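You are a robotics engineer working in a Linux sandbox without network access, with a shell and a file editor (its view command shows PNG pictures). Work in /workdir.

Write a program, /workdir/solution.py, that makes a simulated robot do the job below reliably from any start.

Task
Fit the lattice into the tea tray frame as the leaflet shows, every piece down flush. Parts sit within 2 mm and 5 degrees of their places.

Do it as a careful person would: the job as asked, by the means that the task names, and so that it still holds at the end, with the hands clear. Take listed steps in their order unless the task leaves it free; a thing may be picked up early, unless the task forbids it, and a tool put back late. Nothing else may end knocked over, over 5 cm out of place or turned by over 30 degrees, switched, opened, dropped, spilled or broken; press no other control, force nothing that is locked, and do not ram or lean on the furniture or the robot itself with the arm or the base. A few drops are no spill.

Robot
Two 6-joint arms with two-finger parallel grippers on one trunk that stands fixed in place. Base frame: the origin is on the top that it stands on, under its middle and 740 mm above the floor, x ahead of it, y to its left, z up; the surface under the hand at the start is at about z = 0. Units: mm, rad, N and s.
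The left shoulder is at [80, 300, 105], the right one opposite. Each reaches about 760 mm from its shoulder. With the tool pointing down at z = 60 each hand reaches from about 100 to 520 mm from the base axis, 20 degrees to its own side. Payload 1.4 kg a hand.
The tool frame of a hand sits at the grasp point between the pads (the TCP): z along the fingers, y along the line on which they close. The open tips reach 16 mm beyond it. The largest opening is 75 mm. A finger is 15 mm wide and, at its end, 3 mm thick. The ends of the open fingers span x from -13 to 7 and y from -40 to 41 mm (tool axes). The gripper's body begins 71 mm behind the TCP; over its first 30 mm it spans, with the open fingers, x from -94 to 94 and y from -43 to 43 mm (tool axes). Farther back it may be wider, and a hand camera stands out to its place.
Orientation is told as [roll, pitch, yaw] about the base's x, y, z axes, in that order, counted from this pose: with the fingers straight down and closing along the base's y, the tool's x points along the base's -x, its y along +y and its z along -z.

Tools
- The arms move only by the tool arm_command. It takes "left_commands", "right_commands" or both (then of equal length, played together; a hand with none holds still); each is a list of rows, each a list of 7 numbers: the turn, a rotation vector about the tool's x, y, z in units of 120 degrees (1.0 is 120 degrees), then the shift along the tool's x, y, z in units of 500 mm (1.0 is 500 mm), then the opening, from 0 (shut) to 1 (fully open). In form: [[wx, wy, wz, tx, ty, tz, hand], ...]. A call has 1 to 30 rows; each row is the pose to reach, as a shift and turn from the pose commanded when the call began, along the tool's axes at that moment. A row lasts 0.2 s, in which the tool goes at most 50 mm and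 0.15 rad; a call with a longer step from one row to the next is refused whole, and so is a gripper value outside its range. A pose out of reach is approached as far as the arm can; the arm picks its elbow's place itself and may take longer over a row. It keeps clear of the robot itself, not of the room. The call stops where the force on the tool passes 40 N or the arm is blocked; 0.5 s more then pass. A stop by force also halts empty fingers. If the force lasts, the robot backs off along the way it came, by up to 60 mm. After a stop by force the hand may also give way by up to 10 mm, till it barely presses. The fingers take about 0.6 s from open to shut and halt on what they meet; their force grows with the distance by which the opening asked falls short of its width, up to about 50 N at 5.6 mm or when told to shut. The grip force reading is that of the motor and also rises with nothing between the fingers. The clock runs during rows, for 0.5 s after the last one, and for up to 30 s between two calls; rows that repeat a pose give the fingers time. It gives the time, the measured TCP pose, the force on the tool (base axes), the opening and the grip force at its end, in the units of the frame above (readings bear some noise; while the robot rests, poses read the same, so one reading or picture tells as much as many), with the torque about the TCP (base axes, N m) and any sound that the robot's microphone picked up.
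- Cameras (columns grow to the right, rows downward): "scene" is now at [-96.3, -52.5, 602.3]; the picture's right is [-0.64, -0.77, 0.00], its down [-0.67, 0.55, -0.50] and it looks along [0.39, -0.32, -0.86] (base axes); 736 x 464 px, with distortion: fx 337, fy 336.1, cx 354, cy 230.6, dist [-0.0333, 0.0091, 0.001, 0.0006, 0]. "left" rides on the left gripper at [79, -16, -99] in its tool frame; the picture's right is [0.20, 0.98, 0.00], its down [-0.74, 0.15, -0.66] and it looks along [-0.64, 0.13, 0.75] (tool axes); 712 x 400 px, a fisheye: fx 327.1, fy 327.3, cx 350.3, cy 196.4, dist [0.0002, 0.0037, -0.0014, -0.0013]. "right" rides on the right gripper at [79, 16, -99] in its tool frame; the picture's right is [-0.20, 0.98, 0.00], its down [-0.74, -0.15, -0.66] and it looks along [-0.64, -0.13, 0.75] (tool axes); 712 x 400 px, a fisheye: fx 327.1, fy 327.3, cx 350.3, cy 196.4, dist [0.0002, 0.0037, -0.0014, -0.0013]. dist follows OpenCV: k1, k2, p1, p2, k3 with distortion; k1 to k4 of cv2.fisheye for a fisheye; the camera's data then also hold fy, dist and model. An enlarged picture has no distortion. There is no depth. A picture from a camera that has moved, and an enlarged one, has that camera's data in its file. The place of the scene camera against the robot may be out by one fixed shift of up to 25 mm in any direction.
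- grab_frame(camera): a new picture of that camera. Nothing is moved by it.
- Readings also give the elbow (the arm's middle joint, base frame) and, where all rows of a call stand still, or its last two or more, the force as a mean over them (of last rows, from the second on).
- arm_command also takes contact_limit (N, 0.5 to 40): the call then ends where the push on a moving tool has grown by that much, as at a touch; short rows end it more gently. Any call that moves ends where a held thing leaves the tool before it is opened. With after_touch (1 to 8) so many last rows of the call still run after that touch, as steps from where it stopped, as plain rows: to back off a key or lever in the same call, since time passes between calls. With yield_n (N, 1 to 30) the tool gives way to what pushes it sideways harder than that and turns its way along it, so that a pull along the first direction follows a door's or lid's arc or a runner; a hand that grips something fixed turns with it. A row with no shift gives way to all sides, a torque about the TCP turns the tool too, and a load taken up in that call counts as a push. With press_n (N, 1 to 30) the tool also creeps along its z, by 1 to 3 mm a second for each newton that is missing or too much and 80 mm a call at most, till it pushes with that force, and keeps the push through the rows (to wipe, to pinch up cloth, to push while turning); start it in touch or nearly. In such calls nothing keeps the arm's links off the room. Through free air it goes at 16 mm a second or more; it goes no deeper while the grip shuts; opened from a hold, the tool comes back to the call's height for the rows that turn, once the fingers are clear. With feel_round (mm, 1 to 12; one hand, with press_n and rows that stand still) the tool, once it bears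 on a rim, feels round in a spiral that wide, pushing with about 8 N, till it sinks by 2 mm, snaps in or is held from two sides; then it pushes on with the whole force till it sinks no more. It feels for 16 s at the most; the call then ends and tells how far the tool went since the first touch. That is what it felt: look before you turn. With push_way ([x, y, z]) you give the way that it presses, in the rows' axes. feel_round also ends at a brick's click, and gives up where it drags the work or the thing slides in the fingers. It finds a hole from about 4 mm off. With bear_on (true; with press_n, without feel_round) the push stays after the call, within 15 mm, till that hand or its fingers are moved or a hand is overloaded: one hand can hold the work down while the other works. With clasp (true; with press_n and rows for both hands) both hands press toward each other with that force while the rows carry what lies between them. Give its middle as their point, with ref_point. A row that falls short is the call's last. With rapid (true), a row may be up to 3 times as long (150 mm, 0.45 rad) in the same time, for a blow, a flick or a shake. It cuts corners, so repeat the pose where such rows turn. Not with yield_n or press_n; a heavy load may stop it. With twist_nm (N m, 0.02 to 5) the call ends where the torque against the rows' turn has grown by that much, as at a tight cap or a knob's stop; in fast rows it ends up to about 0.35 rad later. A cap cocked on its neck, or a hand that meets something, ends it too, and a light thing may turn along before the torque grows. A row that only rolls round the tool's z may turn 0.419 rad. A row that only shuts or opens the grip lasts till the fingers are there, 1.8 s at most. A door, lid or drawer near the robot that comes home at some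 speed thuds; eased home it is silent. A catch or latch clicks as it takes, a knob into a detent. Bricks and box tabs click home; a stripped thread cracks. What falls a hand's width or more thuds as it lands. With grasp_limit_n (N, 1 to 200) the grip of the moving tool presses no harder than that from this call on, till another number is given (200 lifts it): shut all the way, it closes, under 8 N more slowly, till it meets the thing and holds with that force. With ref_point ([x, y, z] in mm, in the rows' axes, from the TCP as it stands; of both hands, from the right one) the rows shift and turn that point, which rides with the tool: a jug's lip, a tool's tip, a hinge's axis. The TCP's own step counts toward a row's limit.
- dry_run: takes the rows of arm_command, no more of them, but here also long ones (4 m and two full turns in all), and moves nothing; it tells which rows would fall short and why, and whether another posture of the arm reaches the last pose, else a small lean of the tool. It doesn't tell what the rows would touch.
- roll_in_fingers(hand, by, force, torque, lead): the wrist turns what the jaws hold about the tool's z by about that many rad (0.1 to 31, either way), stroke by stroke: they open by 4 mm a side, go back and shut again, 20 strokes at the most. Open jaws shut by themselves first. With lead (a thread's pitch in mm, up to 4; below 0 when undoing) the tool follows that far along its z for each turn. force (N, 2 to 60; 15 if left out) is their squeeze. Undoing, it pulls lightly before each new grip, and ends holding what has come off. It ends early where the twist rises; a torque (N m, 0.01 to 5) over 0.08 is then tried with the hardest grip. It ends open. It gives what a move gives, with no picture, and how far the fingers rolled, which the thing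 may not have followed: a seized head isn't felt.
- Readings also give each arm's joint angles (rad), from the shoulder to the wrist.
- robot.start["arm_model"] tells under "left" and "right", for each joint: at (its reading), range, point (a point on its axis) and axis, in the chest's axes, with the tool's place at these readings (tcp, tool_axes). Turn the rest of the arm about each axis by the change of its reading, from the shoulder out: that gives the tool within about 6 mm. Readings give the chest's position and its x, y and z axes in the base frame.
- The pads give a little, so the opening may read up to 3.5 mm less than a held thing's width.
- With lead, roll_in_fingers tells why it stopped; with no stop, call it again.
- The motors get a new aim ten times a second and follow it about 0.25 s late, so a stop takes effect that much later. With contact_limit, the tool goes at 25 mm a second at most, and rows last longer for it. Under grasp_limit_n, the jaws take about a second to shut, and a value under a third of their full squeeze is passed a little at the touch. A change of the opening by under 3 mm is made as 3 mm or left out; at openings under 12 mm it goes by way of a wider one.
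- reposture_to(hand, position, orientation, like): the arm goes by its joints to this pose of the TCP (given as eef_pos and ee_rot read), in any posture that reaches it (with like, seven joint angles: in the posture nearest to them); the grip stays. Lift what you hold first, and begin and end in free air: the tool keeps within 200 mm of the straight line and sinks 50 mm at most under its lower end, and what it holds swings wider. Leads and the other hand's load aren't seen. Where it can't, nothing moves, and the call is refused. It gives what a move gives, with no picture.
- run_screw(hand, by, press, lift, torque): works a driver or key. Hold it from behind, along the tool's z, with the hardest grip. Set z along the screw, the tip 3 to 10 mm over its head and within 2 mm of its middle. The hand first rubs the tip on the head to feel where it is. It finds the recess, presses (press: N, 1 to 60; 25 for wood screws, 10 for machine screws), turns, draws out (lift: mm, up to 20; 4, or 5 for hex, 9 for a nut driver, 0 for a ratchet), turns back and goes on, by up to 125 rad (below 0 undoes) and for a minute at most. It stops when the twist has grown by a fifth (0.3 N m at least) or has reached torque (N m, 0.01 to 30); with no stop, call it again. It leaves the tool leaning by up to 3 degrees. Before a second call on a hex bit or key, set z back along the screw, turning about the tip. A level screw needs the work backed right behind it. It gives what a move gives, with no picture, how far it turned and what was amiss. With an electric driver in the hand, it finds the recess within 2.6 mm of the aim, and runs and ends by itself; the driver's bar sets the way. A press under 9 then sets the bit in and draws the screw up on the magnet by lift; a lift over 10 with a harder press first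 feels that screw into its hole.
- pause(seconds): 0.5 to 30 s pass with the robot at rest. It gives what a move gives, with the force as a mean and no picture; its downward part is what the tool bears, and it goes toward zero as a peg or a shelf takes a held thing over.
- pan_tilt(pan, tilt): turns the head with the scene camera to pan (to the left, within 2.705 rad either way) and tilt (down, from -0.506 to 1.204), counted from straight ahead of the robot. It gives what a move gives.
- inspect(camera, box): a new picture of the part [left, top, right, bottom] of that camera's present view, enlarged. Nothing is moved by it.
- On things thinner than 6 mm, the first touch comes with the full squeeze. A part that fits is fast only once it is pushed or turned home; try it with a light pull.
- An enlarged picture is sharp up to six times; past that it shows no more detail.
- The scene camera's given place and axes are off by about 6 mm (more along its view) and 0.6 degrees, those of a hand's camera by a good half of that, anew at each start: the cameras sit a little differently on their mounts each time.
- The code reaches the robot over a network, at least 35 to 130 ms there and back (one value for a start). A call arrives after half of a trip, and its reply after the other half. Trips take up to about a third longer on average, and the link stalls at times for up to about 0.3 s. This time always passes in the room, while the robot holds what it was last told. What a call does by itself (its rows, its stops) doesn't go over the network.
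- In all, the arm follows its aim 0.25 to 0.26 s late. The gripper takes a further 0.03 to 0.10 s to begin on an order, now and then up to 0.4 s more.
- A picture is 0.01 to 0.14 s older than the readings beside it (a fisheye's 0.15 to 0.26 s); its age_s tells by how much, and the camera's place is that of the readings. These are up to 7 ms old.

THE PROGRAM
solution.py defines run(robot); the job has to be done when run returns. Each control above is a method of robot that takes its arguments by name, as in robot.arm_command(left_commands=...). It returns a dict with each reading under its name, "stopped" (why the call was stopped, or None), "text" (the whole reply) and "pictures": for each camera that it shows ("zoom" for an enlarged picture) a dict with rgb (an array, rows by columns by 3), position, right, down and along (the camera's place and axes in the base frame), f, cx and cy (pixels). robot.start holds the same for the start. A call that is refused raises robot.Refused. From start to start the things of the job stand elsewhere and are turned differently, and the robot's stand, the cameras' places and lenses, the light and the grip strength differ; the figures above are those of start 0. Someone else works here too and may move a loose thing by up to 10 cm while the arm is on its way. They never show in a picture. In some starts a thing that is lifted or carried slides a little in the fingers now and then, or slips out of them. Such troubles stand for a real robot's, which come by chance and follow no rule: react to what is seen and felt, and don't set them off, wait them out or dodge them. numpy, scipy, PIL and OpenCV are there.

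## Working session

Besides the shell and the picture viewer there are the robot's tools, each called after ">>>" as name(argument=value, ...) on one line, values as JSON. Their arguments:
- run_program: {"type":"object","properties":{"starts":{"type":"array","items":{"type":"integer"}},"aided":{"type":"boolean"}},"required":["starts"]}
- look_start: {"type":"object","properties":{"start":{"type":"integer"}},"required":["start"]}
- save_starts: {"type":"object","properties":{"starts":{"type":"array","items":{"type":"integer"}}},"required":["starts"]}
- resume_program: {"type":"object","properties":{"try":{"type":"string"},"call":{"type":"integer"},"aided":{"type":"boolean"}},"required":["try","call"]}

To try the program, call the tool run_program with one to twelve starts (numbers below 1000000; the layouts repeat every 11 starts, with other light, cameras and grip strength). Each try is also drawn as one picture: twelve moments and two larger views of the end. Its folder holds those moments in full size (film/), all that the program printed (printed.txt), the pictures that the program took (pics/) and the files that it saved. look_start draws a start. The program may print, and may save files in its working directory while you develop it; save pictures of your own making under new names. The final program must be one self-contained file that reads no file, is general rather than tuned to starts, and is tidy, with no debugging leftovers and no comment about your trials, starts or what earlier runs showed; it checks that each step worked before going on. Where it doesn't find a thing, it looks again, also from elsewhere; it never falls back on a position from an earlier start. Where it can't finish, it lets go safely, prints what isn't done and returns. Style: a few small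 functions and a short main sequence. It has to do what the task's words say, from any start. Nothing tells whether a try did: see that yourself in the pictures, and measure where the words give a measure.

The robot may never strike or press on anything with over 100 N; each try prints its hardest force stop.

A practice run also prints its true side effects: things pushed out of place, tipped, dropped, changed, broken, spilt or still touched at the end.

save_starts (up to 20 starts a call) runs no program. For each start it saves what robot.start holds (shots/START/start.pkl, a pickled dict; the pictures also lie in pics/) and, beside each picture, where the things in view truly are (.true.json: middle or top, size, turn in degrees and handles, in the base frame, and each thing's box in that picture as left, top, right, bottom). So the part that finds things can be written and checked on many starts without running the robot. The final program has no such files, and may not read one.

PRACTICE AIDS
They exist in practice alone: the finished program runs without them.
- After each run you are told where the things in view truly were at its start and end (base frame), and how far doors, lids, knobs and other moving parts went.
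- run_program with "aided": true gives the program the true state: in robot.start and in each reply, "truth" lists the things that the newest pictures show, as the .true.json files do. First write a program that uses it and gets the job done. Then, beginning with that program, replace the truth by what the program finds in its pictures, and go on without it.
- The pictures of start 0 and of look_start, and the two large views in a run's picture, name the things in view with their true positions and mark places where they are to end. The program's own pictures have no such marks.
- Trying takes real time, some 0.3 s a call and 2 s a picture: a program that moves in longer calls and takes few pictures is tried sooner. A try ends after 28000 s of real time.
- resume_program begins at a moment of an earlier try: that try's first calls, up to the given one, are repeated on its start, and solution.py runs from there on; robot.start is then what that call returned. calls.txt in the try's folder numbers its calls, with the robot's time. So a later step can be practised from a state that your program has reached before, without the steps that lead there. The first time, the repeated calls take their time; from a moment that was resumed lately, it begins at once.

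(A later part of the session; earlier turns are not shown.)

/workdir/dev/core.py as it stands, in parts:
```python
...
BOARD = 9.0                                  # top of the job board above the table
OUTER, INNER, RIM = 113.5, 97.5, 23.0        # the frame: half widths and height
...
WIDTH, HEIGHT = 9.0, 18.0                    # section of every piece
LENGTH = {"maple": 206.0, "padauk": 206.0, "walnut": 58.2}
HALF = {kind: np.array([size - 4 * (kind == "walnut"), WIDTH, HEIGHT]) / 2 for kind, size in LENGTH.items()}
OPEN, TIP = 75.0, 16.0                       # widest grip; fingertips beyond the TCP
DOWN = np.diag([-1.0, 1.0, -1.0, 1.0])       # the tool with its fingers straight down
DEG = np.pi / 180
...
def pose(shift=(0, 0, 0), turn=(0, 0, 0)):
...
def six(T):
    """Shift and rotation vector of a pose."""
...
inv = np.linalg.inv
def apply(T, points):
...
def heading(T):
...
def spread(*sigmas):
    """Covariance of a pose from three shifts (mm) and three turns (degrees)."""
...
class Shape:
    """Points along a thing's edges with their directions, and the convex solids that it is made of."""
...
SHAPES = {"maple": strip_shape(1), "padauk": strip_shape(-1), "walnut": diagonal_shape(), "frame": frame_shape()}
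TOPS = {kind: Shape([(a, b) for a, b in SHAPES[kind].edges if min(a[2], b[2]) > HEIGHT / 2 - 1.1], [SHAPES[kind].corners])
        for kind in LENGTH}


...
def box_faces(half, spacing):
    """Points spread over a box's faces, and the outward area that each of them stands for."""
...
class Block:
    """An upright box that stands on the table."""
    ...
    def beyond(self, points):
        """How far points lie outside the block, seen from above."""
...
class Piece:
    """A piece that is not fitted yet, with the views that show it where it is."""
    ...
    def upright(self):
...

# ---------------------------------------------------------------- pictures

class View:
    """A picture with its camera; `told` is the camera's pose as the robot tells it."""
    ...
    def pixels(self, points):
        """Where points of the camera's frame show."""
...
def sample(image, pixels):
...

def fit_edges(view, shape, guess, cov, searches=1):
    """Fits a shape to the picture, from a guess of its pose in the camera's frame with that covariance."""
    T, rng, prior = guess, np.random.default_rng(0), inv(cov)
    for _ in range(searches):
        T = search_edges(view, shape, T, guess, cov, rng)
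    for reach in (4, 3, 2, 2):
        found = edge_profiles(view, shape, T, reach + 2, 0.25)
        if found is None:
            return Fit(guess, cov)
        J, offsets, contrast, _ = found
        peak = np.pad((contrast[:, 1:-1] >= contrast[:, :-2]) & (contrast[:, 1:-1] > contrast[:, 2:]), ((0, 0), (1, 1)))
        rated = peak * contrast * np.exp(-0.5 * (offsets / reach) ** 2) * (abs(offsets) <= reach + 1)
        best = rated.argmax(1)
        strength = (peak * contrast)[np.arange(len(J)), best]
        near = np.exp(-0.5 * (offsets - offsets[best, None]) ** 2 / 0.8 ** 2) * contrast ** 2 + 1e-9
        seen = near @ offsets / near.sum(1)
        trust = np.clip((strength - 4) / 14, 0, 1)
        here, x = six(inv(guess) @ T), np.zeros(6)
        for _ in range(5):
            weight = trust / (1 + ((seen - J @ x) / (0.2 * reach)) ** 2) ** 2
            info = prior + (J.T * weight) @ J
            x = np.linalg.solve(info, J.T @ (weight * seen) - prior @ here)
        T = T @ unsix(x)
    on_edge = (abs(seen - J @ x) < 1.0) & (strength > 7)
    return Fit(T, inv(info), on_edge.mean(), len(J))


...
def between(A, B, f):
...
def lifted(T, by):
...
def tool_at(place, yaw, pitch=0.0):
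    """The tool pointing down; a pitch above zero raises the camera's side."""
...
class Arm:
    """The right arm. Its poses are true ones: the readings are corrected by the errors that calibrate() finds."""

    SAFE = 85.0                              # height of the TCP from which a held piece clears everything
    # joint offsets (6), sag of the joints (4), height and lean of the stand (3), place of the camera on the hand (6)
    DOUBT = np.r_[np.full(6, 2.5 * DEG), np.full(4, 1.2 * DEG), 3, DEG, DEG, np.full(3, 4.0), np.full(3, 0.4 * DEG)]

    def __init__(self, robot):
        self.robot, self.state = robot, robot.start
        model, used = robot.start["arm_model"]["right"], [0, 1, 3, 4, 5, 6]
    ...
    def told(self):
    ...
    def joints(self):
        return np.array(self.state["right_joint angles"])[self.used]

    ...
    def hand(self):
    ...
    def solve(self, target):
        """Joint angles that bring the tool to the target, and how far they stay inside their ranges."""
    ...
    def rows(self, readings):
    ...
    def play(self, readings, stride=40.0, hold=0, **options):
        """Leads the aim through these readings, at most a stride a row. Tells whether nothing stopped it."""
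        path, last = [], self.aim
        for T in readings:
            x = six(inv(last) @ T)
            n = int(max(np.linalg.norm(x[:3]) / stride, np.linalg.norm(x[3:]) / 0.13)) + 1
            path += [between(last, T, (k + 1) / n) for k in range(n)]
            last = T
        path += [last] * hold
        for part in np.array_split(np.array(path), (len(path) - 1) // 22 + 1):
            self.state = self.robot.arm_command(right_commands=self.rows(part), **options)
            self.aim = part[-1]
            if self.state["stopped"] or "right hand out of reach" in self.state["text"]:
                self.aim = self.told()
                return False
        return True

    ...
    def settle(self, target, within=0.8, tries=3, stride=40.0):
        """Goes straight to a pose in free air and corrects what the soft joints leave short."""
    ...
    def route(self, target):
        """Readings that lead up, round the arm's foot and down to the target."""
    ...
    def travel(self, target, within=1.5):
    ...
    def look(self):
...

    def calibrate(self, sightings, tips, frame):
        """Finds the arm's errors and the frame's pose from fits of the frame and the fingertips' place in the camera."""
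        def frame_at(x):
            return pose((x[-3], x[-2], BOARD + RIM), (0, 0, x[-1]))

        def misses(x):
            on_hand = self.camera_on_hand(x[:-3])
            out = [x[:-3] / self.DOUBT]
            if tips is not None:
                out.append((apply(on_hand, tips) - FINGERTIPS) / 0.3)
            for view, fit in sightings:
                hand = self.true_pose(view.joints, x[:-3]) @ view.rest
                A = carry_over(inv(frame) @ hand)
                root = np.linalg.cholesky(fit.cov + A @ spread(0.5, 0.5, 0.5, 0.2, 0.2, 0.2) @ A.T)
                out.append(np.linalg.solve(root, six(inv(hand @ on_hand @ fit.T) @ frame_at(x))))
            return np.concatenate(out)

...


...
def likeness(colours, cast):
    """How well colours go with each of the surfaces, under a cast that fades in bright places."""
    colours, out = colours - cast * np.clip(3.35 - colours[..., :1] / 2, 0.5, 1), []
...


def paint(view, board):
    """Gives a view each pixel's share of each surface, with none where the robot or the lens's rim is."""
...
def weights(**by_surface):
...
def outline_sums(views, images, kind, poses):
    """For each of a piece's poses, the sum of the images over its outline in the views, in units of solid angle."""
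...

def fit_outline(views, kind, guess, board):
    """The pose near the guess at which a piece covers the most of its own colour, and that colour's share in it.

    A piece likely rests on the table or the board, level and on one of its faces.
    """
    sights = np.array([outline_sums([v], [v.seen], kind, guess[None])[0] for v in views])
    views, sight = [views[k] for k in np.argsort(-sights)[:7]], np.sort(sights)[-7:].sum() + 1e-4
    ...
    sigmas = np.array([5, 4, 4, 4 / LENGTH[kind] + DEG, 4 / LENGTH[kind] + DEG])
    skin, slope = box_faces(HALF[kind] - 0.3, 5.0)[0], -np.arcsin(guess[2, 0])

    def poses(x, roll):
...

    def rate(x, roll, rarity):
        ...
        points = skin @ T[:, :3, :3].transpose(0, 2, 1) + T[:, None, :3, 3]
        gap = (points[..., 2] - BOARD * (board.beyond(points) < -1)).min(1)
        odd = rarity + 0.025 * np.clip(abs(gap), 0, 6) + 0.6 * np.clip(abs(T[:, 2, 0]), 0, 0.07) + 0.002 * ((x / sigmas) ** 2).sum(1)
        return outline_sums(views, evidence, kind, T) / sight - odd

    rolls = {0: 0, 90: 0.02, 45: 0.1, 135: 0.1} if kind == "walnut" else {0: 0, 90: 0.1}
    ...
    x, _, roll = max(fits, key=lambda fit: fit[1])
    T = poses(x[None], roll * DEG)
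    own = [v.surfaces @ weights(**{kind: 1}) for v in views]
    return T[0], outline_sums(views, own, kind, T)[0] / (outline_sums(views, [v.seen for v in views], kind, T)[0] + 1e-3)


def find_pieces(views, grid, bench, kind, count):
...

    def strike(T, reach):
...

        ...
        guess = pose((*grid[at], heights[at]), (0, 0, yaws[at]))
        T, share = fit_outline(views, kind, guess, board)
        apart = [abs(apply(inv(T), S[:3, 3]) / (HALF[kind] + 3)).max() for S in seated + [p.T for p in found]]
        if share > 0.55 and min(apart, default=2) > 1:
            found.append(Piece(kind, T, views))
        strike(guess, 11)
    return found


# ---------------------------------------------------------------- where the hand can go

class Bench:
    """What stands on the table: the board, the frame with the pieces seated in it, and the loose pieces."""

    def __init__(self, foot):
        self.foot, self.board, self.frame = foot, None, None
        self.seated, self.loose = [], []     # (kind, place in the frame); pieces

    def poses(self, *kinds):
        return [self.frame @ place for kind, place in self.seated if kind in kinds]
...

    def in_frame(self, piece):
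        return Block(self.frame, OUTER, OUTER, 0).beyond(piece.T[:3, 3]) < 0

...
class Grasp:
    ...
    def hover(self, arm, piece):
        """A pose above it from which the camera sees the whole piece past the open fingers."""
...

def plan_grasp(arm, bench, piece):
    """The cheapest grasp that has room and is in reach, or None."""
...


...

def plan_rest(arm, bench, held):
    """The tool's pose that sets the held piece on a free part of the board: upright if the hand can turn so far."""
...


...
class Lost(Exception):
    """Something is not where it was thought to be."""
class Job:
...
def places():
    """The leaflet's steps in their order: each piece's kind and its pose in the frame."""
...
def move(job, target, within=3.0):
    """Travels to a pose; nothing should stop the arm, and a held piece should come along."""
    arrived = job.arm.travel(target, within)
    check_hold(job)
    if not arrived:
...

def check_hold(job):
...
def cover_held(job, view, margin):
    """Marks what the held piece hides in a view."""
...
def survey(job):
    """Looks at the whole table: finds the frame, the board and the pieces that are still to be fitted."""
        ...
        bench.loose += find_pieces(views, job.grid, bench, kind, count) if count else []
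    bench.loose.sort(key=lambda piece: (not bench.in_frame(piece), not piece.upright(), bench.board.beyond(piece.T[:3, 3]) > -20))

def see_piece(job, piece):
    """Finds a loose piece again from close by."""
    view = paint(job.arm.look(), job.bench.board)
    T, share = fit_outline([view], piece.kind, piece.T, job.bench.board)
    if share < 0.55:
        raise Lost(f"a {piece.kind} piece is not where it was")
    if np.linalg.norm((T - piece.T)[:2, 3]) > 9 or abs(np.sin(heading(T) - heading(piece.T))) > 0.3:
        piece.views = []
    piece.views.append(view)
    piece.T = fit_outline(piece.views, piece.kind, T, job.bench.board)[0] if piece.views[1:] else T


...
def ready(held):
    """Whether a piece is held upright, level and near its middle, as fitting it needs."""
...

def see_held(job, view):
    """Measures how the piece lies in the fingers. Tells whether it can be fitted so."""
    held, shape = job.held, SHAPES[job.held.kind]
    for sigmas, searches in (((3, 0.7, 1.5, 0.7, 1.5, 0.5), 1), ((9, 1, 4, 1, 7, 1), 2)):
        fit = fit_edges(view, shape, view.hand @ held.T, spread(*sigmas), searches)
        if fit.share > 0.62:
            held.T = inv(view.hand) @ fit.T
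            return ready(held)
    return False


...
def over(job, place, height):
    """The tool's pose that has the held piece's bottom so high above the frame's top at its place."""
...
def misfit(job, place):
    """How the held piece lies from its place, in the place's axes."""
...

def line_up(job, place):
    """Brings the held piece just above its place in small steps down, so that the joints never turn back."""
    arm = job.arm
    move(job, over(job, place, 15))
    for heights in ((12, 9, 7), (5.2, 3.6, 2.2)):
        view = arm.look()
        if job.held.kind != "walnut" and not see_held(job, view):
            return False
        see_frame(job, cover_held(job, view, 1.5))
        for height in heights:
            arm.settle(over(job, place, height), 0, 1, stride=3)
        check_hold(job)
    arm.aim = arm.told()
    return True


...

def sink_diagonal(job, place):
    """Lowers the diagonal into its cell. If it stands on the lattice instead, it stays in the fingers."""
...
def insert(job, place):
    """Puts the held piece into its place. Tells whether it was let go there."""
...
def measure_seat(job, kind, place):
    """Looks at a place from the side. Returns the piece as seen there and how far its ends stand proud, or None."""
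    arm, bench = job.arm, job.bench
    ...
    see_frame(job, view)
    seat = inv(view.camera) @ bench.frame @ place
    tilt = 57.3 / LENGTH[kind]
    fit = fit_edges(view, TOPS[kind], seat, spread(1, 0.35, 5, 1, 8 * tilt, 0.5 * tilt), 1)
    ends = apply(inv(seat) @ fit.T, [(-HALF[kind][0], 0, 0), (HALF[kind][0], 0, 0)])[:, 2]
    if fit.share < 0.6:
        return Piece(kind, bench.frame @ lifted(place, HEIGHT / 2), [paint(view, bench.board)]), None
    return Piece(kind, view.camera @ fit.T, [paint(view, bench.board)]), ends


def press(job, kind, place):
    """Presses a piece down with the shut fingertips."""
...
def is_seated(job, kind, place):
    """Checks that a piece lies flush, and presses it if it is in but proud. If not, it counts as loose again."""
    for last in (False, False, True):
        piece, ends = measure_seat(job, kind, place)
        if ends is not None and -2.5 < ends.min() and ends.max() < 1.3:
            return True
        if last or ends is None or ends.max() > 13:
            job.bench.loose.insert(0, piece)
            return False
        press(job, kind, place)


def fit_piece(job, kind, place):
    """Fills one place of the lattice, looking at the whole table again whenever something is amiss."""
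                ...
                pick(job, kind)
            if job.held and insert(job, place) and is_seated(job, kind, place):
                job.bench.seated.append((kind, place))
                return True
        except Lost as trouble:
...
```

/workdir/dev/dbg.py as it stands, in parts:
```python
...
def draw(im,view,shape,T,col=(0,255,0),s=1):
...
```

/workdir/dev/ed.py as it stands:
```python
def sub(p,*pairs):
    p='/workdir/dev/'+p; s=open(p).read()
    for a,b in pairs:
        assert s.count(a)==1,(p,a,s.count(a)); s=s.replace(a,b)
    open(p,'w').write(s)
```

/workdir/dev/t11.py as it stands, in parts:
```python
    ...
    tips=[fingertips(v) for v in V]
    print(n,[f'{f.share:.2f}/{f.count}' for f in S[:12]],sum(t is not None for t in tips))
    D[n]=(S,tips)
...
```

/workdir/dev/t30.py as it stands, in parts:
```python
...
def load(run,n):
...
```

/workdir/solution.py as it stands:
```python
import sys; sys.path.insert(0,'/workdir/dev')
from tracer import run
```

```bash
cd /workdir/dev
python - <<'E'
from ed import sub
sub('p6_job.py',
('''    view = paint(job.arm.look(), job.bench.board)
    T, share = fit_outline([view], piece.kind, piece.T, job.bench.board)
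    if share < 0.55:
        raise Lost(f"a {piece.kind} piece is not where it was")
    if np.linalg.norm((T - piece.T)[:2, 3]) > 9 or abs(np.sin(heading(T) - heading(piece.T))) > 0.3:
        piece.views = []
    piece.views.append(view)
    piece.T = fit_outline(piece.views, piece.kind, T, job.bench.board)[0] if piece.views[1:] else T
''','''    view = paint(job.arm.look(), job.bench.board)
    for views in (piece.views + [view], [view]):
        T = fit_outline(views, piece.kind, piece.T, job.bench)
        if colour_share([view], piece.kind, T) > 0.65:
            piece.T, piece.views = T, views
            return
    raise Lost(f"a {piece.kind} piece is not where it was")
'''),
('''    held, shape = job.held, SHAPES[job.held.kind]
    for sigmas, searches in (((3, 0.7, 1.5, 0.7, 1.5, 0.5), 1), ((9, 1, 4, 1, 7, 1), 2)):
        fit = fit_edges(view, shape, view.hand @ held.T, spread(*sigmas), searches)
        if fit.share > 0.62:
            held.T = inv(view.hand) @ fit.T
            return ready(held)
    return False
''','''    held = job.held
    fit = fit_edges(view, SHAPES[held.kind], view.hand @ held.T, spread(2, 0.4, 0.6, 0.4, 0.3, 0.3))
    if fit.share > 0.5:
        held.T = inv(view.hand) @ fit.T
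    return fit.share > 0.5 and ready(held)
'''),
('''    """Brings the held piece just above its place in small steps down, so that the joints never turn back."""
    arm = job.arm
    move(job, over(job, place, 15))
    for heights in ((12, 9, 7), (5.2, 3.6, 2.2)):
        view = arm.look()
        if job.held.kind != "walnut" and not see_held(job, view):
            return False
        see_frame(job, cover_held(job, view, 1.5))
        for height in heights:
            arm.settle(over(job, place, height), 0, 1, stride=3)
        check_hold(job)
    arm.aim = arm.told()
    return True
''','''    """Brings the held piece just above its place. Tells whether it still lies well in the fingers."""
    arm = job.arm
    move(job, over(job, place, 15))
    view = arm.look()
    if job.held.kind != "walnut" and not see_held(job, view):
        return False
    see_frame(job, cover_held(job, view, 1.5))
    step_down(job, place, 12, 9, 7)
    see_frame(job, cover_held(job, arm.look(), 1.5))
    for again in range(4):
        step_down(job, place, *(14, 10, 7)[:3 * bool(again)], 5.2, 3.6, 2.2)
        if np.hypot(*misfit(job, place)[:2] / (1, 1.3 if job.held.kind == "walnut" else 2)) < 0.55 + 0.1 * again:
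            break
    arm.aim = arm.told()
    return True
'''),
('''def line_up(job, place):''','''def step_down(job, place, *heights):
    """Corrects the held piece's pose in small steps down, so that the joints never turn back."""
    for height in heights:
        job.arm.settle(over(job, place, height), 0, 1, stride=3)
    check_hold(job)


def line_up(job, place):'''),
('''    """Looks at a place from the side. Returns the piece as seen there and how far its ends stand proud, or None."""''',
'''    """Looks at a place from the side and returns how far the ends of the piece there stand proud."""'''),
('''    seat = inv(view.camera) @ bench.frame @ place
    tilt = 57.3 / LENGTH[kind]
    fit = fit_edges(view, TOPS[kind], seat, spread(1, 0.35, 5, 1, 8 * tilt, 0.5 * tilt), 1)
    ends = apply(inv(seat) @ fit.T, [(-HALF[kind][0], 0, 0), (HALF[kind][0], 0, 0)])[:, 2]
    if fit.share < 0.6:
        return Piece(kind, bench.frame @ lifted(place, HEIGHT / 2), [paint(view, bench.board)]), None
    return Piece(kind, view.camera @ fit.T, [paint(view, bench.board)]), ends
''','''    return proud_ends(paint(view, bench.board), kind, bench.frame @ place)
'''),
('''    """Checks that a piece lies flush, and presses it if it is in but proud. If not, it counts as loose again."""
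    for last in (False, False, True):
        piece, ends = measure_seat(job, kind, place)
        if ends is not None and -2.5 < ends.min() and ends.max() < 1.3:
            return True
        if last or ends is None or ends.max() > 13:
            job.bench.loose.insert(0, piece)
            return False
        press(job, kind, place)
''','''    """Tells whether a piece lies flush in its place, after a press if it is in but seems proud."""
    ends = measure_seat(job, kind, place)
    if -4 < ends.min() and 1.6 < ends.max() < 10:
        press(job, kind, place)
        ends = measure_seat(job, kind, place)
    return abs(ends).max() < 4
'''),
('''            if job.held and insert(job, place) and is_seated(job, kind, place):
                job.bench.seated.append((kind, place))
''','''            if job.held and insert(job, place):
                if not is_seated(job, kind, place):
                    raise Lost(f"a {kind} piece has not gone into its place")
                job.bench.seated.append((kind, place))
'''))
sub('p4_find.py',
('''def fit_outline(views, kind, guess, board):
    """The pose near the guess at which a piece covers the most of its own colour, and that colour's share in it.

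    A piece likely rests on the table or the board, level and on one of its faces.
    """
''','''def colour_share(views, kind, T):
    """How much of a piece's outline in the views has its colour."""
    own = outline_sums(views, [v.surfaces @ weights(**{kind: 1}) for v in views], kind, T[None])[0]
    return own / (outline_sums(views, [v.seen for v in views], kind, T[None])[0] + 1e-3)


def fit_outline(views, kind, guess, bench):
    """The pose near the guess at which a piece covers the most of its own colour.

    Outside the frame, a piece likely rests on the table or the board, level and on one of its faces.
    """
'''),
('''    skin, slope = box_faces(HALF[kind] - 0.3, 5.0)[0], -np.arcsin(guess[2, 0])
''','''    skin, slope, outside = box_faces(HALF[kind] - 0.3, 5.0)[0], -np.arcsin(guess[2, 0]), not bench.in_frame(guess)
'''),
('''        gap = (points[..., 2] - BOARD * (board.beyond(points) < -1)).min(1)
        odd = rarity + 0.025 * np.clip(abs(gap), 0, 6) + 0.6 * np.clip(abs(T[:, 2, 0]), 0, 0.07) + 0.002 * ((x / sigmas) ** 2).sum(1)
        return outline_sums(views, evidence, kind, T) / sight - odd
''','''        gap = (points[..., 2] - BOARD * (bench.board.beyond(points) < -1)).min(1)
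        odd = 0.025 * np.clip(abs(gap), 0, 6) + 0.6 * np.clip(abs(T[:, 2, 0]), 0, 0.07)
        return outline_sums(views, evidence, kind, T) / sight - rarity - odd * outside - 0.002 * ((x / sigmas) ** 2).sum(1)
'''),
('''    T = poses(x[None], roll * DEG)
    own = [v.surfaces @ weights(**{kind: 1}) for v in views]
    return T[0], outline_sums(views, own, kind, T)[0] / (outline_sums(views, [v.seen for v in views], kind, T)[0] + 1e-3)
''','''    return poses(x[None], roll * DEG)[0]
'''),
('''        T, share = fit_outline(views, kind, guess, board)
''','''        T = fit_outline(views, kind, guess, bench)
'''),
('''        if share > 0.55 and min(apart''','''        if colour_share(views, kind, T) > 0.55 and min(apart'''),
('''        strike(guess, 11)
    return found
''','''        strike(guess, 11)
    return found


def proud_ends(view, kind, seat):
    """How far a piece's ends stand above its seat, told by where its colour ends on the side away from the camera."""
    f, heights = np.linspace(0.1, 0.9, 50), np.arange(-7, 30, 0.5)
    far = -np.sign((inv(seat) @ view.camera)[1, 3]) * (WIDTH / 2 - 0.5 * (kind == "walnut"))
    points = np.stack(np.broadcast_arrays((2 * f[:, None] - 1) * HALF[kind][0], far, HEIGHT / 2 + heights + 0.25), -1)
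    colour = sample(view.surfaces @ weights(**{kind: 1}, rest=-1), view.pixels(apply(inv(view.camera) @ seat, points)))
    ends = np.array(list(product(range(len(heights)), repeat=2)))
    lines = np.rint(ends @ [1 - f, f]).astype(int)
    return heights[ends[colour.cumsum(1)[np.arange(len(f)), lines].sum(1).argmax()]] + 0.5
'''))
sub('p5_plan.py',('''    def in_frame(self, piece):
        return Block(self.frame, OUTER, OUTER, 0).beyond(piece.T[:3, 3]) < 0''','''    def in_frame(self, T):
        return Block(self.frame, OUTER, OUTER, 0).beyond(T[:3, 3]) < 0'''))
sub('p6_job.py',('bench.in_frame(piece)','bench.in_frame(piece.T)'))
sub('p1_geom.py',('''TOPS = {kind: Shape([(a, b) for a, b in SHAPES[kind].edges if min(a[2], b[2]) > HEIGHT / 2 - 1.1], [SHAPES[kind].corners])
        for kind in LENGTH}
''',''))
E
sh build.sh; cat > tracer.py <<'E'
"""dev wrapper: logs and draws what core does"""
import sys,time,traceback,copy; sys.path.insert(0,'/workdir/dev')
import core; from dbg import *
np.set_printoptions(precision=1,suppress=True,linewidth=200)
S=dict(n=0,job=None,t0=time.time(),calls=0)
def V(x): return '['+' '.join(f'{v:.1f}' for v in x)+']'
def log(*a):
    t=S['job'].arm.state['t'] if S['job'] else 0
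    print(f'{t:.0f}',*[V(x) if isinstance(x,np.ndarray) else f'{x:.2f}' if isinstance(x,(float,np.floating)) else x for x in a],flush=True)
def tr(T): return S.get('off',np.eye(4))@T
def P(T):
    T=tr(T); return f"({T[0,3]:.0f},{T[1,3]:.0f},{T[2,3]:.0f} y{heading(T)/DEG:.0f} p{np.degrees(np.arcsin(np.clip(T[2,0],-1,1))):.0f} r{np.degrees(np.arctan2(T[2,1],T[2,2])):.0f})"
def wrap(name,after=None,before=None,obj=core):
    f=getattr(obj,name)
    def g(*a,**k):
        if before: before(*a,**k)
        r=f(*a,**k)
        if after: after(r,*a,**k)
        return r
    setattr(obj,name,g)
def save(view,items,tag):
    im=bgr(view,1.5)
    for sh,T in items:
        cov=view.covers; view.covers=cov[:2]; draw(im,view,sh,T,s=1.5); view.covers=cov
    cv2.imwrite(f"d{S['n']:03d}_{tag}.jpg",im); S['n']+=1; return S['n']-1
def slim(v):
    return dict(rgb=v.rgb.astype(np.uint8),**{k:x for k,x in v.__dict__.items() if k not in('rgb','tones','surfaces','seen')})
def fat(d):
    v=View(dict(rgb=d['rgb'],f=1,cx=0,cy=0,right=(1,0,0),down=(0,1,0),along=(0,0,1),position=(0,0,0))); v.__dict__.update({k:x for k,x in d.items() if k!='rgb'}); return v
def keep(tag,view,**k):
    b=S['job'].bench
    with open('rec.pkl','ab') as f: pickle.dump(dict(tag=tag,n=S['n']-1,view=slim(view),board=b.board,frame=b.frame,seated=list(b.seated),off=S.get('off'),truth=S.get('truth'),**k),f)
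def records(run,tag=None):
    with open(f'/workdir/runs/{run}/rec.pkl','rb') as f:
        while True:
            try: r=pickle.load(f)
            except EOFError: return
            if tag in(None,r['tag']): r['view']=fat(r['view']); yield r
def truth(kind=None): return [t for t in S.get('truth',[]) if kind is None or t['name'].startswith(kind)]
def nearest(kind,T):
    U=truth(kind); return min(U,key=lambda u:np.linalg.norm(np.subtract(u['centre'],tr(T)[:3,3]))) if U else None
def near(kind,T):
    u=nearest(kind,T); return '' if not u else "TRUE({:.0f},{:.0f},{:.0f} y{:.0f} t{})".format(*u['centre'],u['yaw'],u['tilt'])
def dump(job,name):
    j=copy.copy(job); j.arm=copy.copy(job.arm); j.arm.robot=None; j.arm.state={k:v for k,v in job.arm.state.items() if k not in('pictures',)}
    j.bench=copy.copy(job.bench); j.bench.loose=[Piece(p.kind,p.T) for p in job.bench.loose]
    pickle.dump((j,S.get('off')),open(name,'wb'))
def proxy(robot):
    class R:
        def __getattr__(s,k): return getattr(robot,k)
        def grab_frame(s,**k):
            r=robot.grab_frame(**k); S['truth']=r.get('truth',[]); S['calls']+=1; return r
        def arm_command(s,**k):
            r=robot.arm_command(**k); S['calls']+=1
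            if r['stopped'] or 'out of reach' in r['text']: log('STOP',r['stopped'],'at',P(tcp(r)@DOWN),np.array(r['right_joint angles']),'rows',len(list(k.values())[0]),'' if r['stopped'] else r['text'][-150:].replace('\n','|'))
            elif 'thud' in r['text'] or 'heard' in r['text']: log('SOUND',r['text'][-100:].replace('\n',' | '))
            return r
        def dry_run(s,**k):
            S['dry']=S.get('dry',0)+1; S['calls']+=1; r=robot.dry_run(**k); S['drytext']=r['text']; return r
    return R()
def install():
    sys.stdout=open('out.txt','w')
    J=core.Job.__init__
    def init(self,robot):
        if 'resume' in S:
            j,S['off']=pickle.load(open(S['resume'],'rb')); self.__dict__.update(j.__dict__); self.arm.robot=proxy(robot)
        else: J(self,proxy(robot))
        S['job']=self
    core.Job.__init__=init
    def cal(r,job,views):
        S['off']=pose((320,-300,32))@inv(job.bench.frame); log('cal',S.pop('si'),job.bench.frame[:3,3],job.arm.errors[13:16])
    wrap('calibrate',cal)
    wrap('sightings',lambda r,v,*a:S.setdefault('si',[]).append(len(r)))
    def sv(r,job):
        old=S.get('old',[]); new=[p for p in job.bench.loose if not any(np.linalg.norm((p.T-T)[:3,3])<5 for T in old)]
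        if not old: new=[p for p in new if not p.upright() or abs(p.T[2,0])>.1]
        S['old']=[p.T for p in job.bench.loose]; log('survey',len(job.bench.loose),*[p.kind[0]+P(p.T) for p in new],'frame',P(job.bench.frame))
        if job.surveys>=S.get('most',7): raise KeyboardInterrupt
    wrap('survey',sv)
    def fe(r,view,shape,guess,cov,searches=1): S['fit']=(view,shape,r)
    wrap('fit_edges',fe)
    wrap('colour_share',lambda r,views,kind,T:S.update(cs=(views[-1],T,r)))
    sp=core.see_piece
    def see_piece(job,piece):
        b=piece.T
        try: sp(job,piece)
        finally:
            v,T,r=S['cs']; n=save(v,[(SHAPES[piece.kind],inv(v.camera)@T)],'piece'); keep('piece',v,kind=piece.kind,T=T,guess=b); log('see',n,piece.kind[0],P(b),'->',P(T),r,len(piece.views),near(piece.kind,T))
    core.see_piece=see_piece
    def pg(g,arm,bench,piece):
        if g is None: log('plan NONE',P(piece.T),'dry',S.pop('dry',0))
        elif g.cost>8: log('plan',g.way,P(g.tool@DOWN),f'open {g.opening:.0f} cost {g.cost:.0f} dry',S.pop('dry',0))
    wrap('plan_grasp',pg)
    wrap('as_held',lambda r,hand,piece,way,w:log('got w',w,deg(six(DOWN@r.T))[[0,2,4]]))
    wrap('plan_rest',lambda r,arm,bench,held:log('rest',None if r is None else P(r@DOWN)+' piece '+P(r@held.T)))
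    def sh(r,job,view):
        f=S['fit'][2]; n=save(view,[(SHAPES[job.held.kind],f.T)],'held'); keep('held',view,kind=job.held.kind,guess=S['hg'],T=job.held.T)
        W=view.camera@f.T; u=nearest(job.held.kind,W); d=None if not u else tr(W)[:3,:3].T@(u['centre']-tr(W)[:3,3])
        log('held' if r else 'held BAD',n,f'{f.share:.2f}/{f.count}',deg(six(DOWN@inv(view.hand)@f.T)),*([] if not u else ['true-',d,'t',u['tilt'],'SLID'*bool(np.abs(d).max()>2.7 or 1<u['tilt']<179)]))
    wrap('see_held',sh,lambda job,view:S.update(hg=job.held.T))
    sf=core.see_frame
    def see_frame(job,view):
        b=job.bench.frame
        try: sf(job,view)
        finally:
            _,shp,f=S['fit']; d=deg(six(inv(b)@job.bench.frame))
            if f.share<.9 or abs(d[:3]).max()>3: log('frame?',save(view,[(shp,f.T)],'frame'),f.share,f.count,d)
    core.see_frame=see_frame
    wrap('step_down',lambda r,job,place,*h:h[-1]<3 and S['ln'].append(V(misfit(job,place)[:2])))
    wrap('line_up',lambda r,job,place:r and log('lined',*S['ln']),lambda job,place:S.update(ln=[]))
    def ch(job):
        if S.get('sink') is not None and job.held: S['sunk']=deg(misfit(job,S['sink']))
    wrap('check_hold',None,ch)
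    wrap('sink_diagonal',lambda r,job,place:(S.update(sink=None),log('sunk' if r else 'ON LATTICE',S['sunk'])),lambda job,place:S.update(sink=place))
    def pe(r,view,kind,seat):
        n=save(view,[(SHAPES[kind],inv(view.camera)@seat)],'seat'); keep('seat',view,kind=kind,seat=seat); log('seat',n,r,near(kind,seat))
    wrap('proud_ends',pe)
    wrap('press',None,lambda *a:log('PRESS'))
    def fp(r,job,kind,place):
        n=len(job.bench.seated); dump(job,f'state{n}.pkl'); log('DONE' if r else 'FAILED',kind,n,'call',S['calls'],'real',round(time.time()-S['t0']))
    wrap('fit_piece',fp)
    if 'resume' in S:
        f=core.fit_piece; S['k']=0
        def skip(job,*a):
            S['k']+=1; return True if S['k']<=len(job.bench.seated) else f(job,*a)
        core.fit_piece=skip
def run(robot,main=None):
    install()
    try: (main or core.run)(robot)
    except (Exception,KeyboardInterrupt) as e: print('Error',''.join(traceback.format_exc().splitlines(True)[-7:]) if not isinstance(e,KeyboardInterrupt) else 'too many surveys')
    if S['job']:
        S['job'].arm.robot.grab_frame(camera='scene'); check()
    sys.stdout.flush()
def check():
    U=truth(); bad=[]
    for kind,place in core.places():
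        T=pose((320,-300,32))@place; c=[u for u in U if u['name'].startswith(kind) and np.linalg.norm(u['centre']-T[:3,3])<2 and abs(np.sin(u['yaw']*DEG-heading(T)))<.07]
        if not c: bad.append(kind[0]+P(inv(S['off'])@T))
    if U: log('VERDICT','ok' if not bad else f'missing {len(bad)}',*bad[:3])
E
cat > exp1.py <<'E'
from tracer import *
import tracer
def main(robot):
    job=core.Job(robot); core.survey(job); arm=job.arm; b=job.bench
    piece=min(b.loose,key=lambda p:np.linalg.norm(tr(p.T)[:2,3]-(148,-209))); b.loose=[piece]
    R=core.Arm.reaches
    def reaches(self,*T):
        S['drytext']='ik'; r=R(self,*T); S['k']=S.get('k',0)+1
        t=S['drytext']
        if t!='ik' and S['k']<S['lim']: log(r,P(T[0]@DOWN),P(T[-1]@DOWN),'q',self.solve(T[0])[0],len(self.route(T[0])),t[:260].replace('right hand would fall short','').replace('\n','|'))
        return r
    core.Arm.reaches=reaches
    S['lim']=14; g=core.plan_grasp(arm,b,piece)
    kind,place=core.places()[12]; S['lim']=0
    try: core.measure_seat(job,kind,place)
    except core.Lost: pass
    log('at',P(arm.hand()@DOWN),arm.joints())
    S['k']=0; S['lim']=14; g=core.plan_grasp(arm,b,piece)
    if g:
        arm.opening=OPEN; h=g.hover(arm,piece)
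        for k,T in enumerate(arm.route(h)): 
            if k>12: log(k+1,P(T@DOWN))
        log(arm.travel(h))
def run(robot): tracer.run(robot,main)
E
printf "import sys; sys.path.insert(0,'/workdir/dev')\nfrom exp1 import run\n" > ../solution.py; python -c "import tracer"
```

```text
(no output)
```

>>> run_program(starts=[24])

```text
start 24: the program ran to its end; ended at 82 s after 120 calls; force stops 0; side effects: none; picture: runs/020_start24/film.png
truly, at the start (base frame, mm): tea tray frame middle [320.0, -300.0, 21.0], turned -90.0 degrees; maple lattice strip middle [361.0, 42.0, 18.0], turned -176.0 degrees; maple lattice strip middle [280.0, -5.0, 18.0], turned 0.0 degrees; maple lattice strip middle [323.0, -48.0, 18.0], turned -4.0 degrees; padauk lattice strip middle [344.0, -570.0, 18.0], turned 1.0 degrees; padauk lattice strip middle [280.0, -595.0, 18.0], turned 0.0 degrees; padauk lattice strip middle [304.0, -692.0, 18.0], turned -162.0 degrees; walnut diagonal middle [155.0, -110.0, 16.0], turned 3.0 degrees; walnut diagonal middle [148.0, -209.0, 10.0], turned -50.0 degrees; walnut diagonal middle [182.0, -469.0, 18.0], turned -53.0 degrees; walnut diagonal middle [70.0, -472.0, 9.0], turned -135.0 degrees; walnut diagonal middle [295.0, -95.0, 18.0], turned 0.0 degrees; walnut diagonal middle [295.0, -140.0, 18.0], turned 0.0 degrees; walnut diagonal middle [295.0, -505.0, 18.0], turned 0.0 degrees; walnut diagonal middle [295.0, -460.0, 18.0], turned 0.0 degrees; mdf backing board middle [430.0, 250.0, 9.0], turned -90.0 degrees
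truly, at the end (base frame, mm): tea tray frame middle [320.0, -300.0, 21.0], turned -90.0 degrees; maple lattice strip middle [361.0, 42.0, 18.0], turned -176.0 degrees; maple lattice strip middle [280.0, -5.0, 18.0], turned 0.0 degrees; maple lattice strip middle [323.0, -48.0, 18.0], turned -4.0 degrees; padauk lattice strip middle [344.0, -570.0, 18.0], turned 1.0 degrees; padauk lattice strip middle [280.0, -595.0, 18.0], turned 0.0 degrees; padauk lattice strip middle [304.0, -692.0, 18.0], turned -162.0 degrees; walnut diagonal middle [155.0, -110.0, 16.0], turned 3.0 degrees; walnut diagonal middle [148.0, -209.0, 10.0], turned -50.0 degrees; walnut diagonal middle [182.0, -469.0, 18.0], turned -53.0 degrees; walnut diagonal middle [70.0, -472.0, 9.0], turned -135.0 degrees; walnut diagonal middle [295.0, -95.0, 18.0], turned 0.0 degrees; walnut diagonal middle [295.0, -140.0, 18.0], turned 0.0 degrees; walnut diagonal middle [295.0, -505.0, 18.0], turned 0.0 degrees; walnut diagonal middle [295.0, -460.0, 18.0], turned 0.0 degrees; mdf backing board middle [430.0, 250.0, 9.0], turned -90.0 degrees
```

```bash
cd /workdir && cut -c1-380 runs/020_start24/out.txt
```

```text
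46 cal [8, 14] [321.3 -301.8 32.0] [-3.4 1.1 4.8]
46 survey 14 w(155,-111,15 y1 p13 r0) w(149,-210,9 y132 p-11 r90) frame (320,-300,32 y0 p0 r0)
46 False (156,-218,63 y-48 p11 r0) (147,-208,24 y-48 p11 r0) q [0.6 -0.6 2.5 1.2 1.7 1.4] 28 : row 16, 17, 18, 19 (row 16: the arm would meet the robot's body; short by 7.0 mm and 0.0 rad; no clear posture reaches the last pose from here)
46 False (131,-196,73 y132 p-11 r-15) (145,-211,22 y132 p-11 r-15) q [1.6 -0.6 2.5 1.2 1.8 -0.8] 12 : row 12, 13, 14, 15 (row 12: the arm would meet the robot's body; short by 13.0 mm and 0.0 rad; no clear posture reaches the last pose from here)
46 False (152,-219,72 y-48 p11 r15) (145,-211,22 y-48 p11 r15) q [0.5 -0.9 2.5 1.2 1.7 1.3] 27 : row 15, 16, 17, 18 (row 15: the arm would meet the robot's body; short by 24.0 mm and 0.0 rad; no clear posture reaches the last pose from here)
46 False (132,-198,72 y135 p-3 r-15) (146,-213,22 y135 p-3 r-15) q [1.5 -0.7 2.5 1.2 1.7 -0.9] 11 : row 11, 12, 13, 14 (row 11: the arm would meet the robot's body; short by 16.0 mm and 0.0 rad; no clear posture reaches the last pose from here)
46 False (151,-212,63 y-48 p19 r0) (146,-206,24 y-48 p19 r0) q [0.8 -0.5 2.4 1.3 1.9 1.6] 30 : row 17, 18, 19, 20 (row 17: the arm would meet the robot's body; short by 6.0 mm and 0.0 rad; no clear posture reaches the last pose from here)
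46 False (146,-213,72 y-50 p19 r16) (143,-209,21 y-50 p19 r16) q [0.9 -0.9 2.5 1.3 1.9 1.6] 29 : row 16, 17, 18, 19 (row 16: the arm would meet the robot's body; short by 25.0 mm and 0.0 rad; no clear posture reaches the last pose from here)
46 False (134,-193,63 y132 p-11 r0) (147,-208,24 y132 p-11 r0) q [1.4 -0.4 2.4 1.2 1.7 -1.0] 12 : row 11, 12, 13, 14, 15 (row 11: the arm would meet the robot's body; short by 7.0 mm and 0.0 rad; no clear posture reaches the last pose from here)
46 False (133,-192,63 y132 p-26 r0) (145,-205,23 y132 p-26 r0) q [1.6 -0.1 2.4 1.3 1.8 -0.8] 14 : row 13, 14, 15, 16, 17 (row 13: the arm would meet the robot's body; short by 4.0 mm and 0.0 rad; no clear posture reaches the last pose from here)
46 False (134,-201,72 y136 p3 r-15) (148,-214,22 y136 p3 r-15) q [1.3 -0.8 2.5 1.2 1.6 -1.1] 10 : row 10, 11, 12, 13 (row 10: the arm would meet the robot's body; short by 21.0 mm and 0.0 rad; no clear posture reaches the last pose from here)
46 False (162,-228,72 y-44 p-3 r15) (148,-214,22 y-44 p-3 r15) q [0.0 -0.7 2.5 1.2 1.3 0.8] 23 : row 13, 14, 15, 16 (row 13: the arm would meet the robot's body; short by 15.0 mm and 0.0 rad; no clear posture reaches the last pose from here; it does with the tool turned by [-0.401, 0.332, 0.052] rad about the base axes)
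46 False (148,-208,63 y-48 p26 r0) (145,-205,21 y-48 p26 r0) q [1.0 -0.5 2.4 1.4 2.0 1.8] 31 : row 18, 19, 20 (row 18: the arm would meet the robot's body; short by 14.0 mm and 0.0 rad; no clear posture reaches the last pose from here)
46 False (142,-208,72 y-52 p25 r16) (142,-208,20 y-52 p25 r16) q [1.2 -0.8 2.5 1.4 2.0 2.0] 30 : row 17, 18, 19, 20 (row 17: the arm would meet the robot's body; short by 22.0 mm and 0.0 rad; no clear posture reaches the last pose from here)
46 False (135,-195,62 y132 p-3 r0) (149,-209,25 y132 p-3 r0) q [1.3 -0.5 2.4 1.2 1.6 -1.1] 12 : row 11, 12, 13, 14, 15 (row 11: the arm would meet the robot's body; short by 7.0 mm and 0.0 rad; no clear posture reaches the last pose from here)
46 plan NONE (149,-210,9 y132 p-11 r90) dry 79
76 seat 0 [-6.5 -6.5] 
76 at (254,-163,81 y46 p1 r-0) [0.6 0.1 1.9 1.2 1.5 -0.2]
76 True (156,-218,63 y-48 p11 r0) (147,-208,24 y-48 p11 r0) q [0.6 -0.6 2.5 1.2 1.7 1.4] 18 every row is in reach
76 plan sides (147,-208,24 y-48 p11 r0) open 26 cost 29 dry 2
76 14 (216,-159,86 y-32 p6 r-3)
76 15 (217,-159,86 y-38 p7 r-2)
76 16 (218,-160,86 y-44 p8 r-1)
76 17 (150,-216,71 y-44 p8 r-1)
76 18 (150,-215,64 y-44 p8 r-1)
82 True
```

```bash
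cd /workdir/dev && cat > exp2.py <<'E'
from tracer import *
import tracer,re
def main(robot):
    job=core.Job(robot); arm=job.arm
    arm.travel(tool_at((*arm.base+(260,0),90),0),5); arm.aim=arm.told()
    rng=np.random.default_rng(1); out=[]
    def scan(z,yaw,pitch,roll,b=0.0,op=75):
        arm.opening=op
        R=pose(turn=(0,0,yaw+b))@pose(turn=(roll,0,0))@DOWN@pose(turn=(0,pitch,0))
        at=lambda r:pose((*arm.base+r*np.array([np.cos(b),np.sin(b)]),z))@R
        lo=None
        for rs in (np.r_[260,260,260,np.linspace(230,50,25)],None):
            if rs is None: rs=np.r_[260,260,260,230,(230+lo+8)/2,np.linspace(lo+8,lo-8,17)]
            path=[at(r) for r in rs]; path[0]=between(arm.aim,path[2],.33); path[1]=between(arm.aim,path[2],.66)
            t=robot.dry_run(right_commands=arm.rows(path))['text']
            m=re.search(r'\(row (\d+): ([^;]*)',t)
            if not m: return rs[-1],'ok'
            k=int(m[1])-1; lo=rs[max(k-1,0)]
            if k<4: return 260,m[2]
        return lo,m[2]
    for yaw,pitch,roll in ((-90,0,0),(90,0,0),(0,0,0),(-45,0,0),(45,0,0),(-90,11,0),(-45,39,0),(0,39,0),(45,39,0),(90,39,0),(-90,39,0)):
        print(yaw,pitch,roll,*[f'{r:.0f}{"b" if "body" in w else w[:8]}' for r,w in (scan(z,yaw*DEG,pitch*DEG,roll*DEG) for z in (15,25,35,45,55,65,85,110))])
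    for b in (-1,1,1.5): print('bearing',b,scan(45,-1.57,0,0,b),scan(45,1.57,0,0,b)[0])
    print('shut',scan(45,-1.57,0,0,0,10),scan(45,1.57,0,0,0,10)[0])
    for k in range(500):
        a=(rng.uniform(15,90),rng.uniform(-125,125)*DEG,rng.uniform(-25,40)*DEG,rng.uniform(-18,18)*DEG); out.append((a,scan(*a)))
    pickle.dump((out,{k:v for k,v in robot.start.items() if k!='truth'}),open('scan.pkl','wb'))
def run(robot): tracer.run(robot,main)
E
printf "import sys; sys.path.insert(0,'/workdir/dev')\nfrom exp2 import run\n" > ../solution.py
```

```text
(no output)
```

>>> run_program(starts=[24])

```text
start 24: the program crashed; ended at 105 s after 1149 calls; force stops 0; side effects: none; picture: runs/021_start24/film.png
truly, at the start (base frame, mm): tea tray frame middle [320.0, -300.0, 21.0], turned -90.0 degrees; maple lattice strip middle [361.0, 42.0, 18.0], turned -176.0 degrees; maple lattice strip middle [280.0, -5.0, 18.0], turned 0.0 degrees; maple lattice strip middle [323.0, -48.0, 18.0], turned -4.0 degrees; padauk lattice strip middle [344.0, -570.0, 18.0], turned 1.0 degrees; padauk lattice strip middle [280.0, -595.0, 18.0], turned 0.0 degrees; padauk lattice strip middle [304.0, -692.0, 18.0], turned -162.0 degrees; walnut diagonal middle [155.0, -110.0, 16.0], turned 3.0 degrees; walnut diagonal middle [148.0, -209.0, 10.0], turned -50.0 degrees; walnut diagonal middle [182.0, -469.0, 18.0], turned -53.0 degrees; walnut diagonal middle [70.0, -472.0, 9.0], turned -135.0 degrees; walnut diagonal middle [295.0, -95.0, 18.0], turned 0.0 degrees; walnut diagonal middle [295.0, -140.0, 18.0], turned 0.0 degrees; walnut diagonal middle [295.0, -505.0, 18.0], turned 0.0 degrees; walnut diagonal middle [295.0, -460.0, 18.0], turned 0.0 degrees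; mdf backing board middle [430.0, 250.0, 9.0], turned -90.0 degrees
truly, at the end (base frame, mm): tea tray frame middle [320.0, -300.0, 21.0], turned -90.0 degrees; maple lattice strip middle [361.0, 42.0, 18.0], turned -176.0 degrees; maple lattice strip middle [280.0, -5.0, 18.0], turned 0.0 degrees; maple lattice strip middle [323.0, -48.0, 18.0], turned -4.0 degrees; padauk lattice strip middle [344.0, -570.0, 18.0], turned 1.0 degrees; padauk lattice strip middle [280.0, -595.0, 18.0], turned 0.0 degrees; padauk lattice strip middle [304.0, -692.0, 18.0], turned -162.0 degrees; walnut diagonal middle [155.0, -110.0, 16.0], turned 3.0 degrees; walnut diagonal middle [148.0, -209.0, 10.0], turned -50.0 degrees; walnut diagonal middle [182.0, -469.0, 18.0], turned -53.0 degrees; walnut diagonal middle [70.0, -472.0, 9.0], turned -135.0 degrees; walnut diagonal middle [295.0, -95.0, 18.0], turned 0.0 degrees; walnut diagonal middle [295.0, -140.0, 18.0], turned 0.0 degrees; walnut diagonal middle [295.0, -505.0, 18.0], turned 0.0 degrees; walnut diagonal middle [295.0, -460.0, 18.0], turned 0.0 degrees; lattice tray job board middle [320.0, -300.0, 5.0], turned -90.0 degrees
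Traceback (most recent call last):
  File "/workdir/dev/exp2.py", line 28, in run
    def run(robot): tracer.run(robot,main)
                    ~~~~~~~~~~^^^^^^^^^^^^
  File "/workdir/dev/tracer.py", line 132, in run
    S['job'].arm.robot.grab_frame(camera='scene'); check()
                                                   ~~~~~^^
  File "/workdir/dev/tracer.py", line 138, in check
    if not c: bad.append(kind[0]+P(inv(S['off'])@T))
                                       ~^^^^^^^
KeyError: 'off'
```

```bash
cd /workdir && cut -c1-380 runs/021_start24/out.txt
```

```text
-90 0 0 128b 130b 130b 130b 130b 126b 118b 110b
90 0 0 125b 128b 130b 130b 128b 124b 118b 109b
0 0 0 163b 160b 158b 153b 150b 140b 116b 92b
-45 0 0 98b 100b 102b 102b 102b 102b 98b 98b
45 0 0 126b 120b 116b 114b 112b 106b 100b 98b
-90 11 0 126b 128b 130b 128b 128b 125b 118b 108b
-45 39 0 66b 68b 76b 80b 80b 260joint 4  260joint 4  260joint 4 
0 39 0 260joint 4  260joint 4  260joint 4  260joint 4  260joint 4  260joint 4  260joint 4  260joint 4 
45 39 0 100b 96b 93b 92b 90b 260joint 4  260joint 4  260joint 4 
90 39 0 107b 110b 114b 118b 118b 119b 118b 116b
-90 39 0 106b 110b 116b 119b 120b 120b 116b 110b
bearing -1 (np.float64(143.5), "the arm would meet the robot's body") 132.5
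bearing 1 (np.float64(134.0), "the arm would meet the robot's body") 145.5
bearing 1.5 (260, "the arm would meet the robot's body") 260
shut (np.float64(130.5), "the arm would meet the robot's body") 129.5
```

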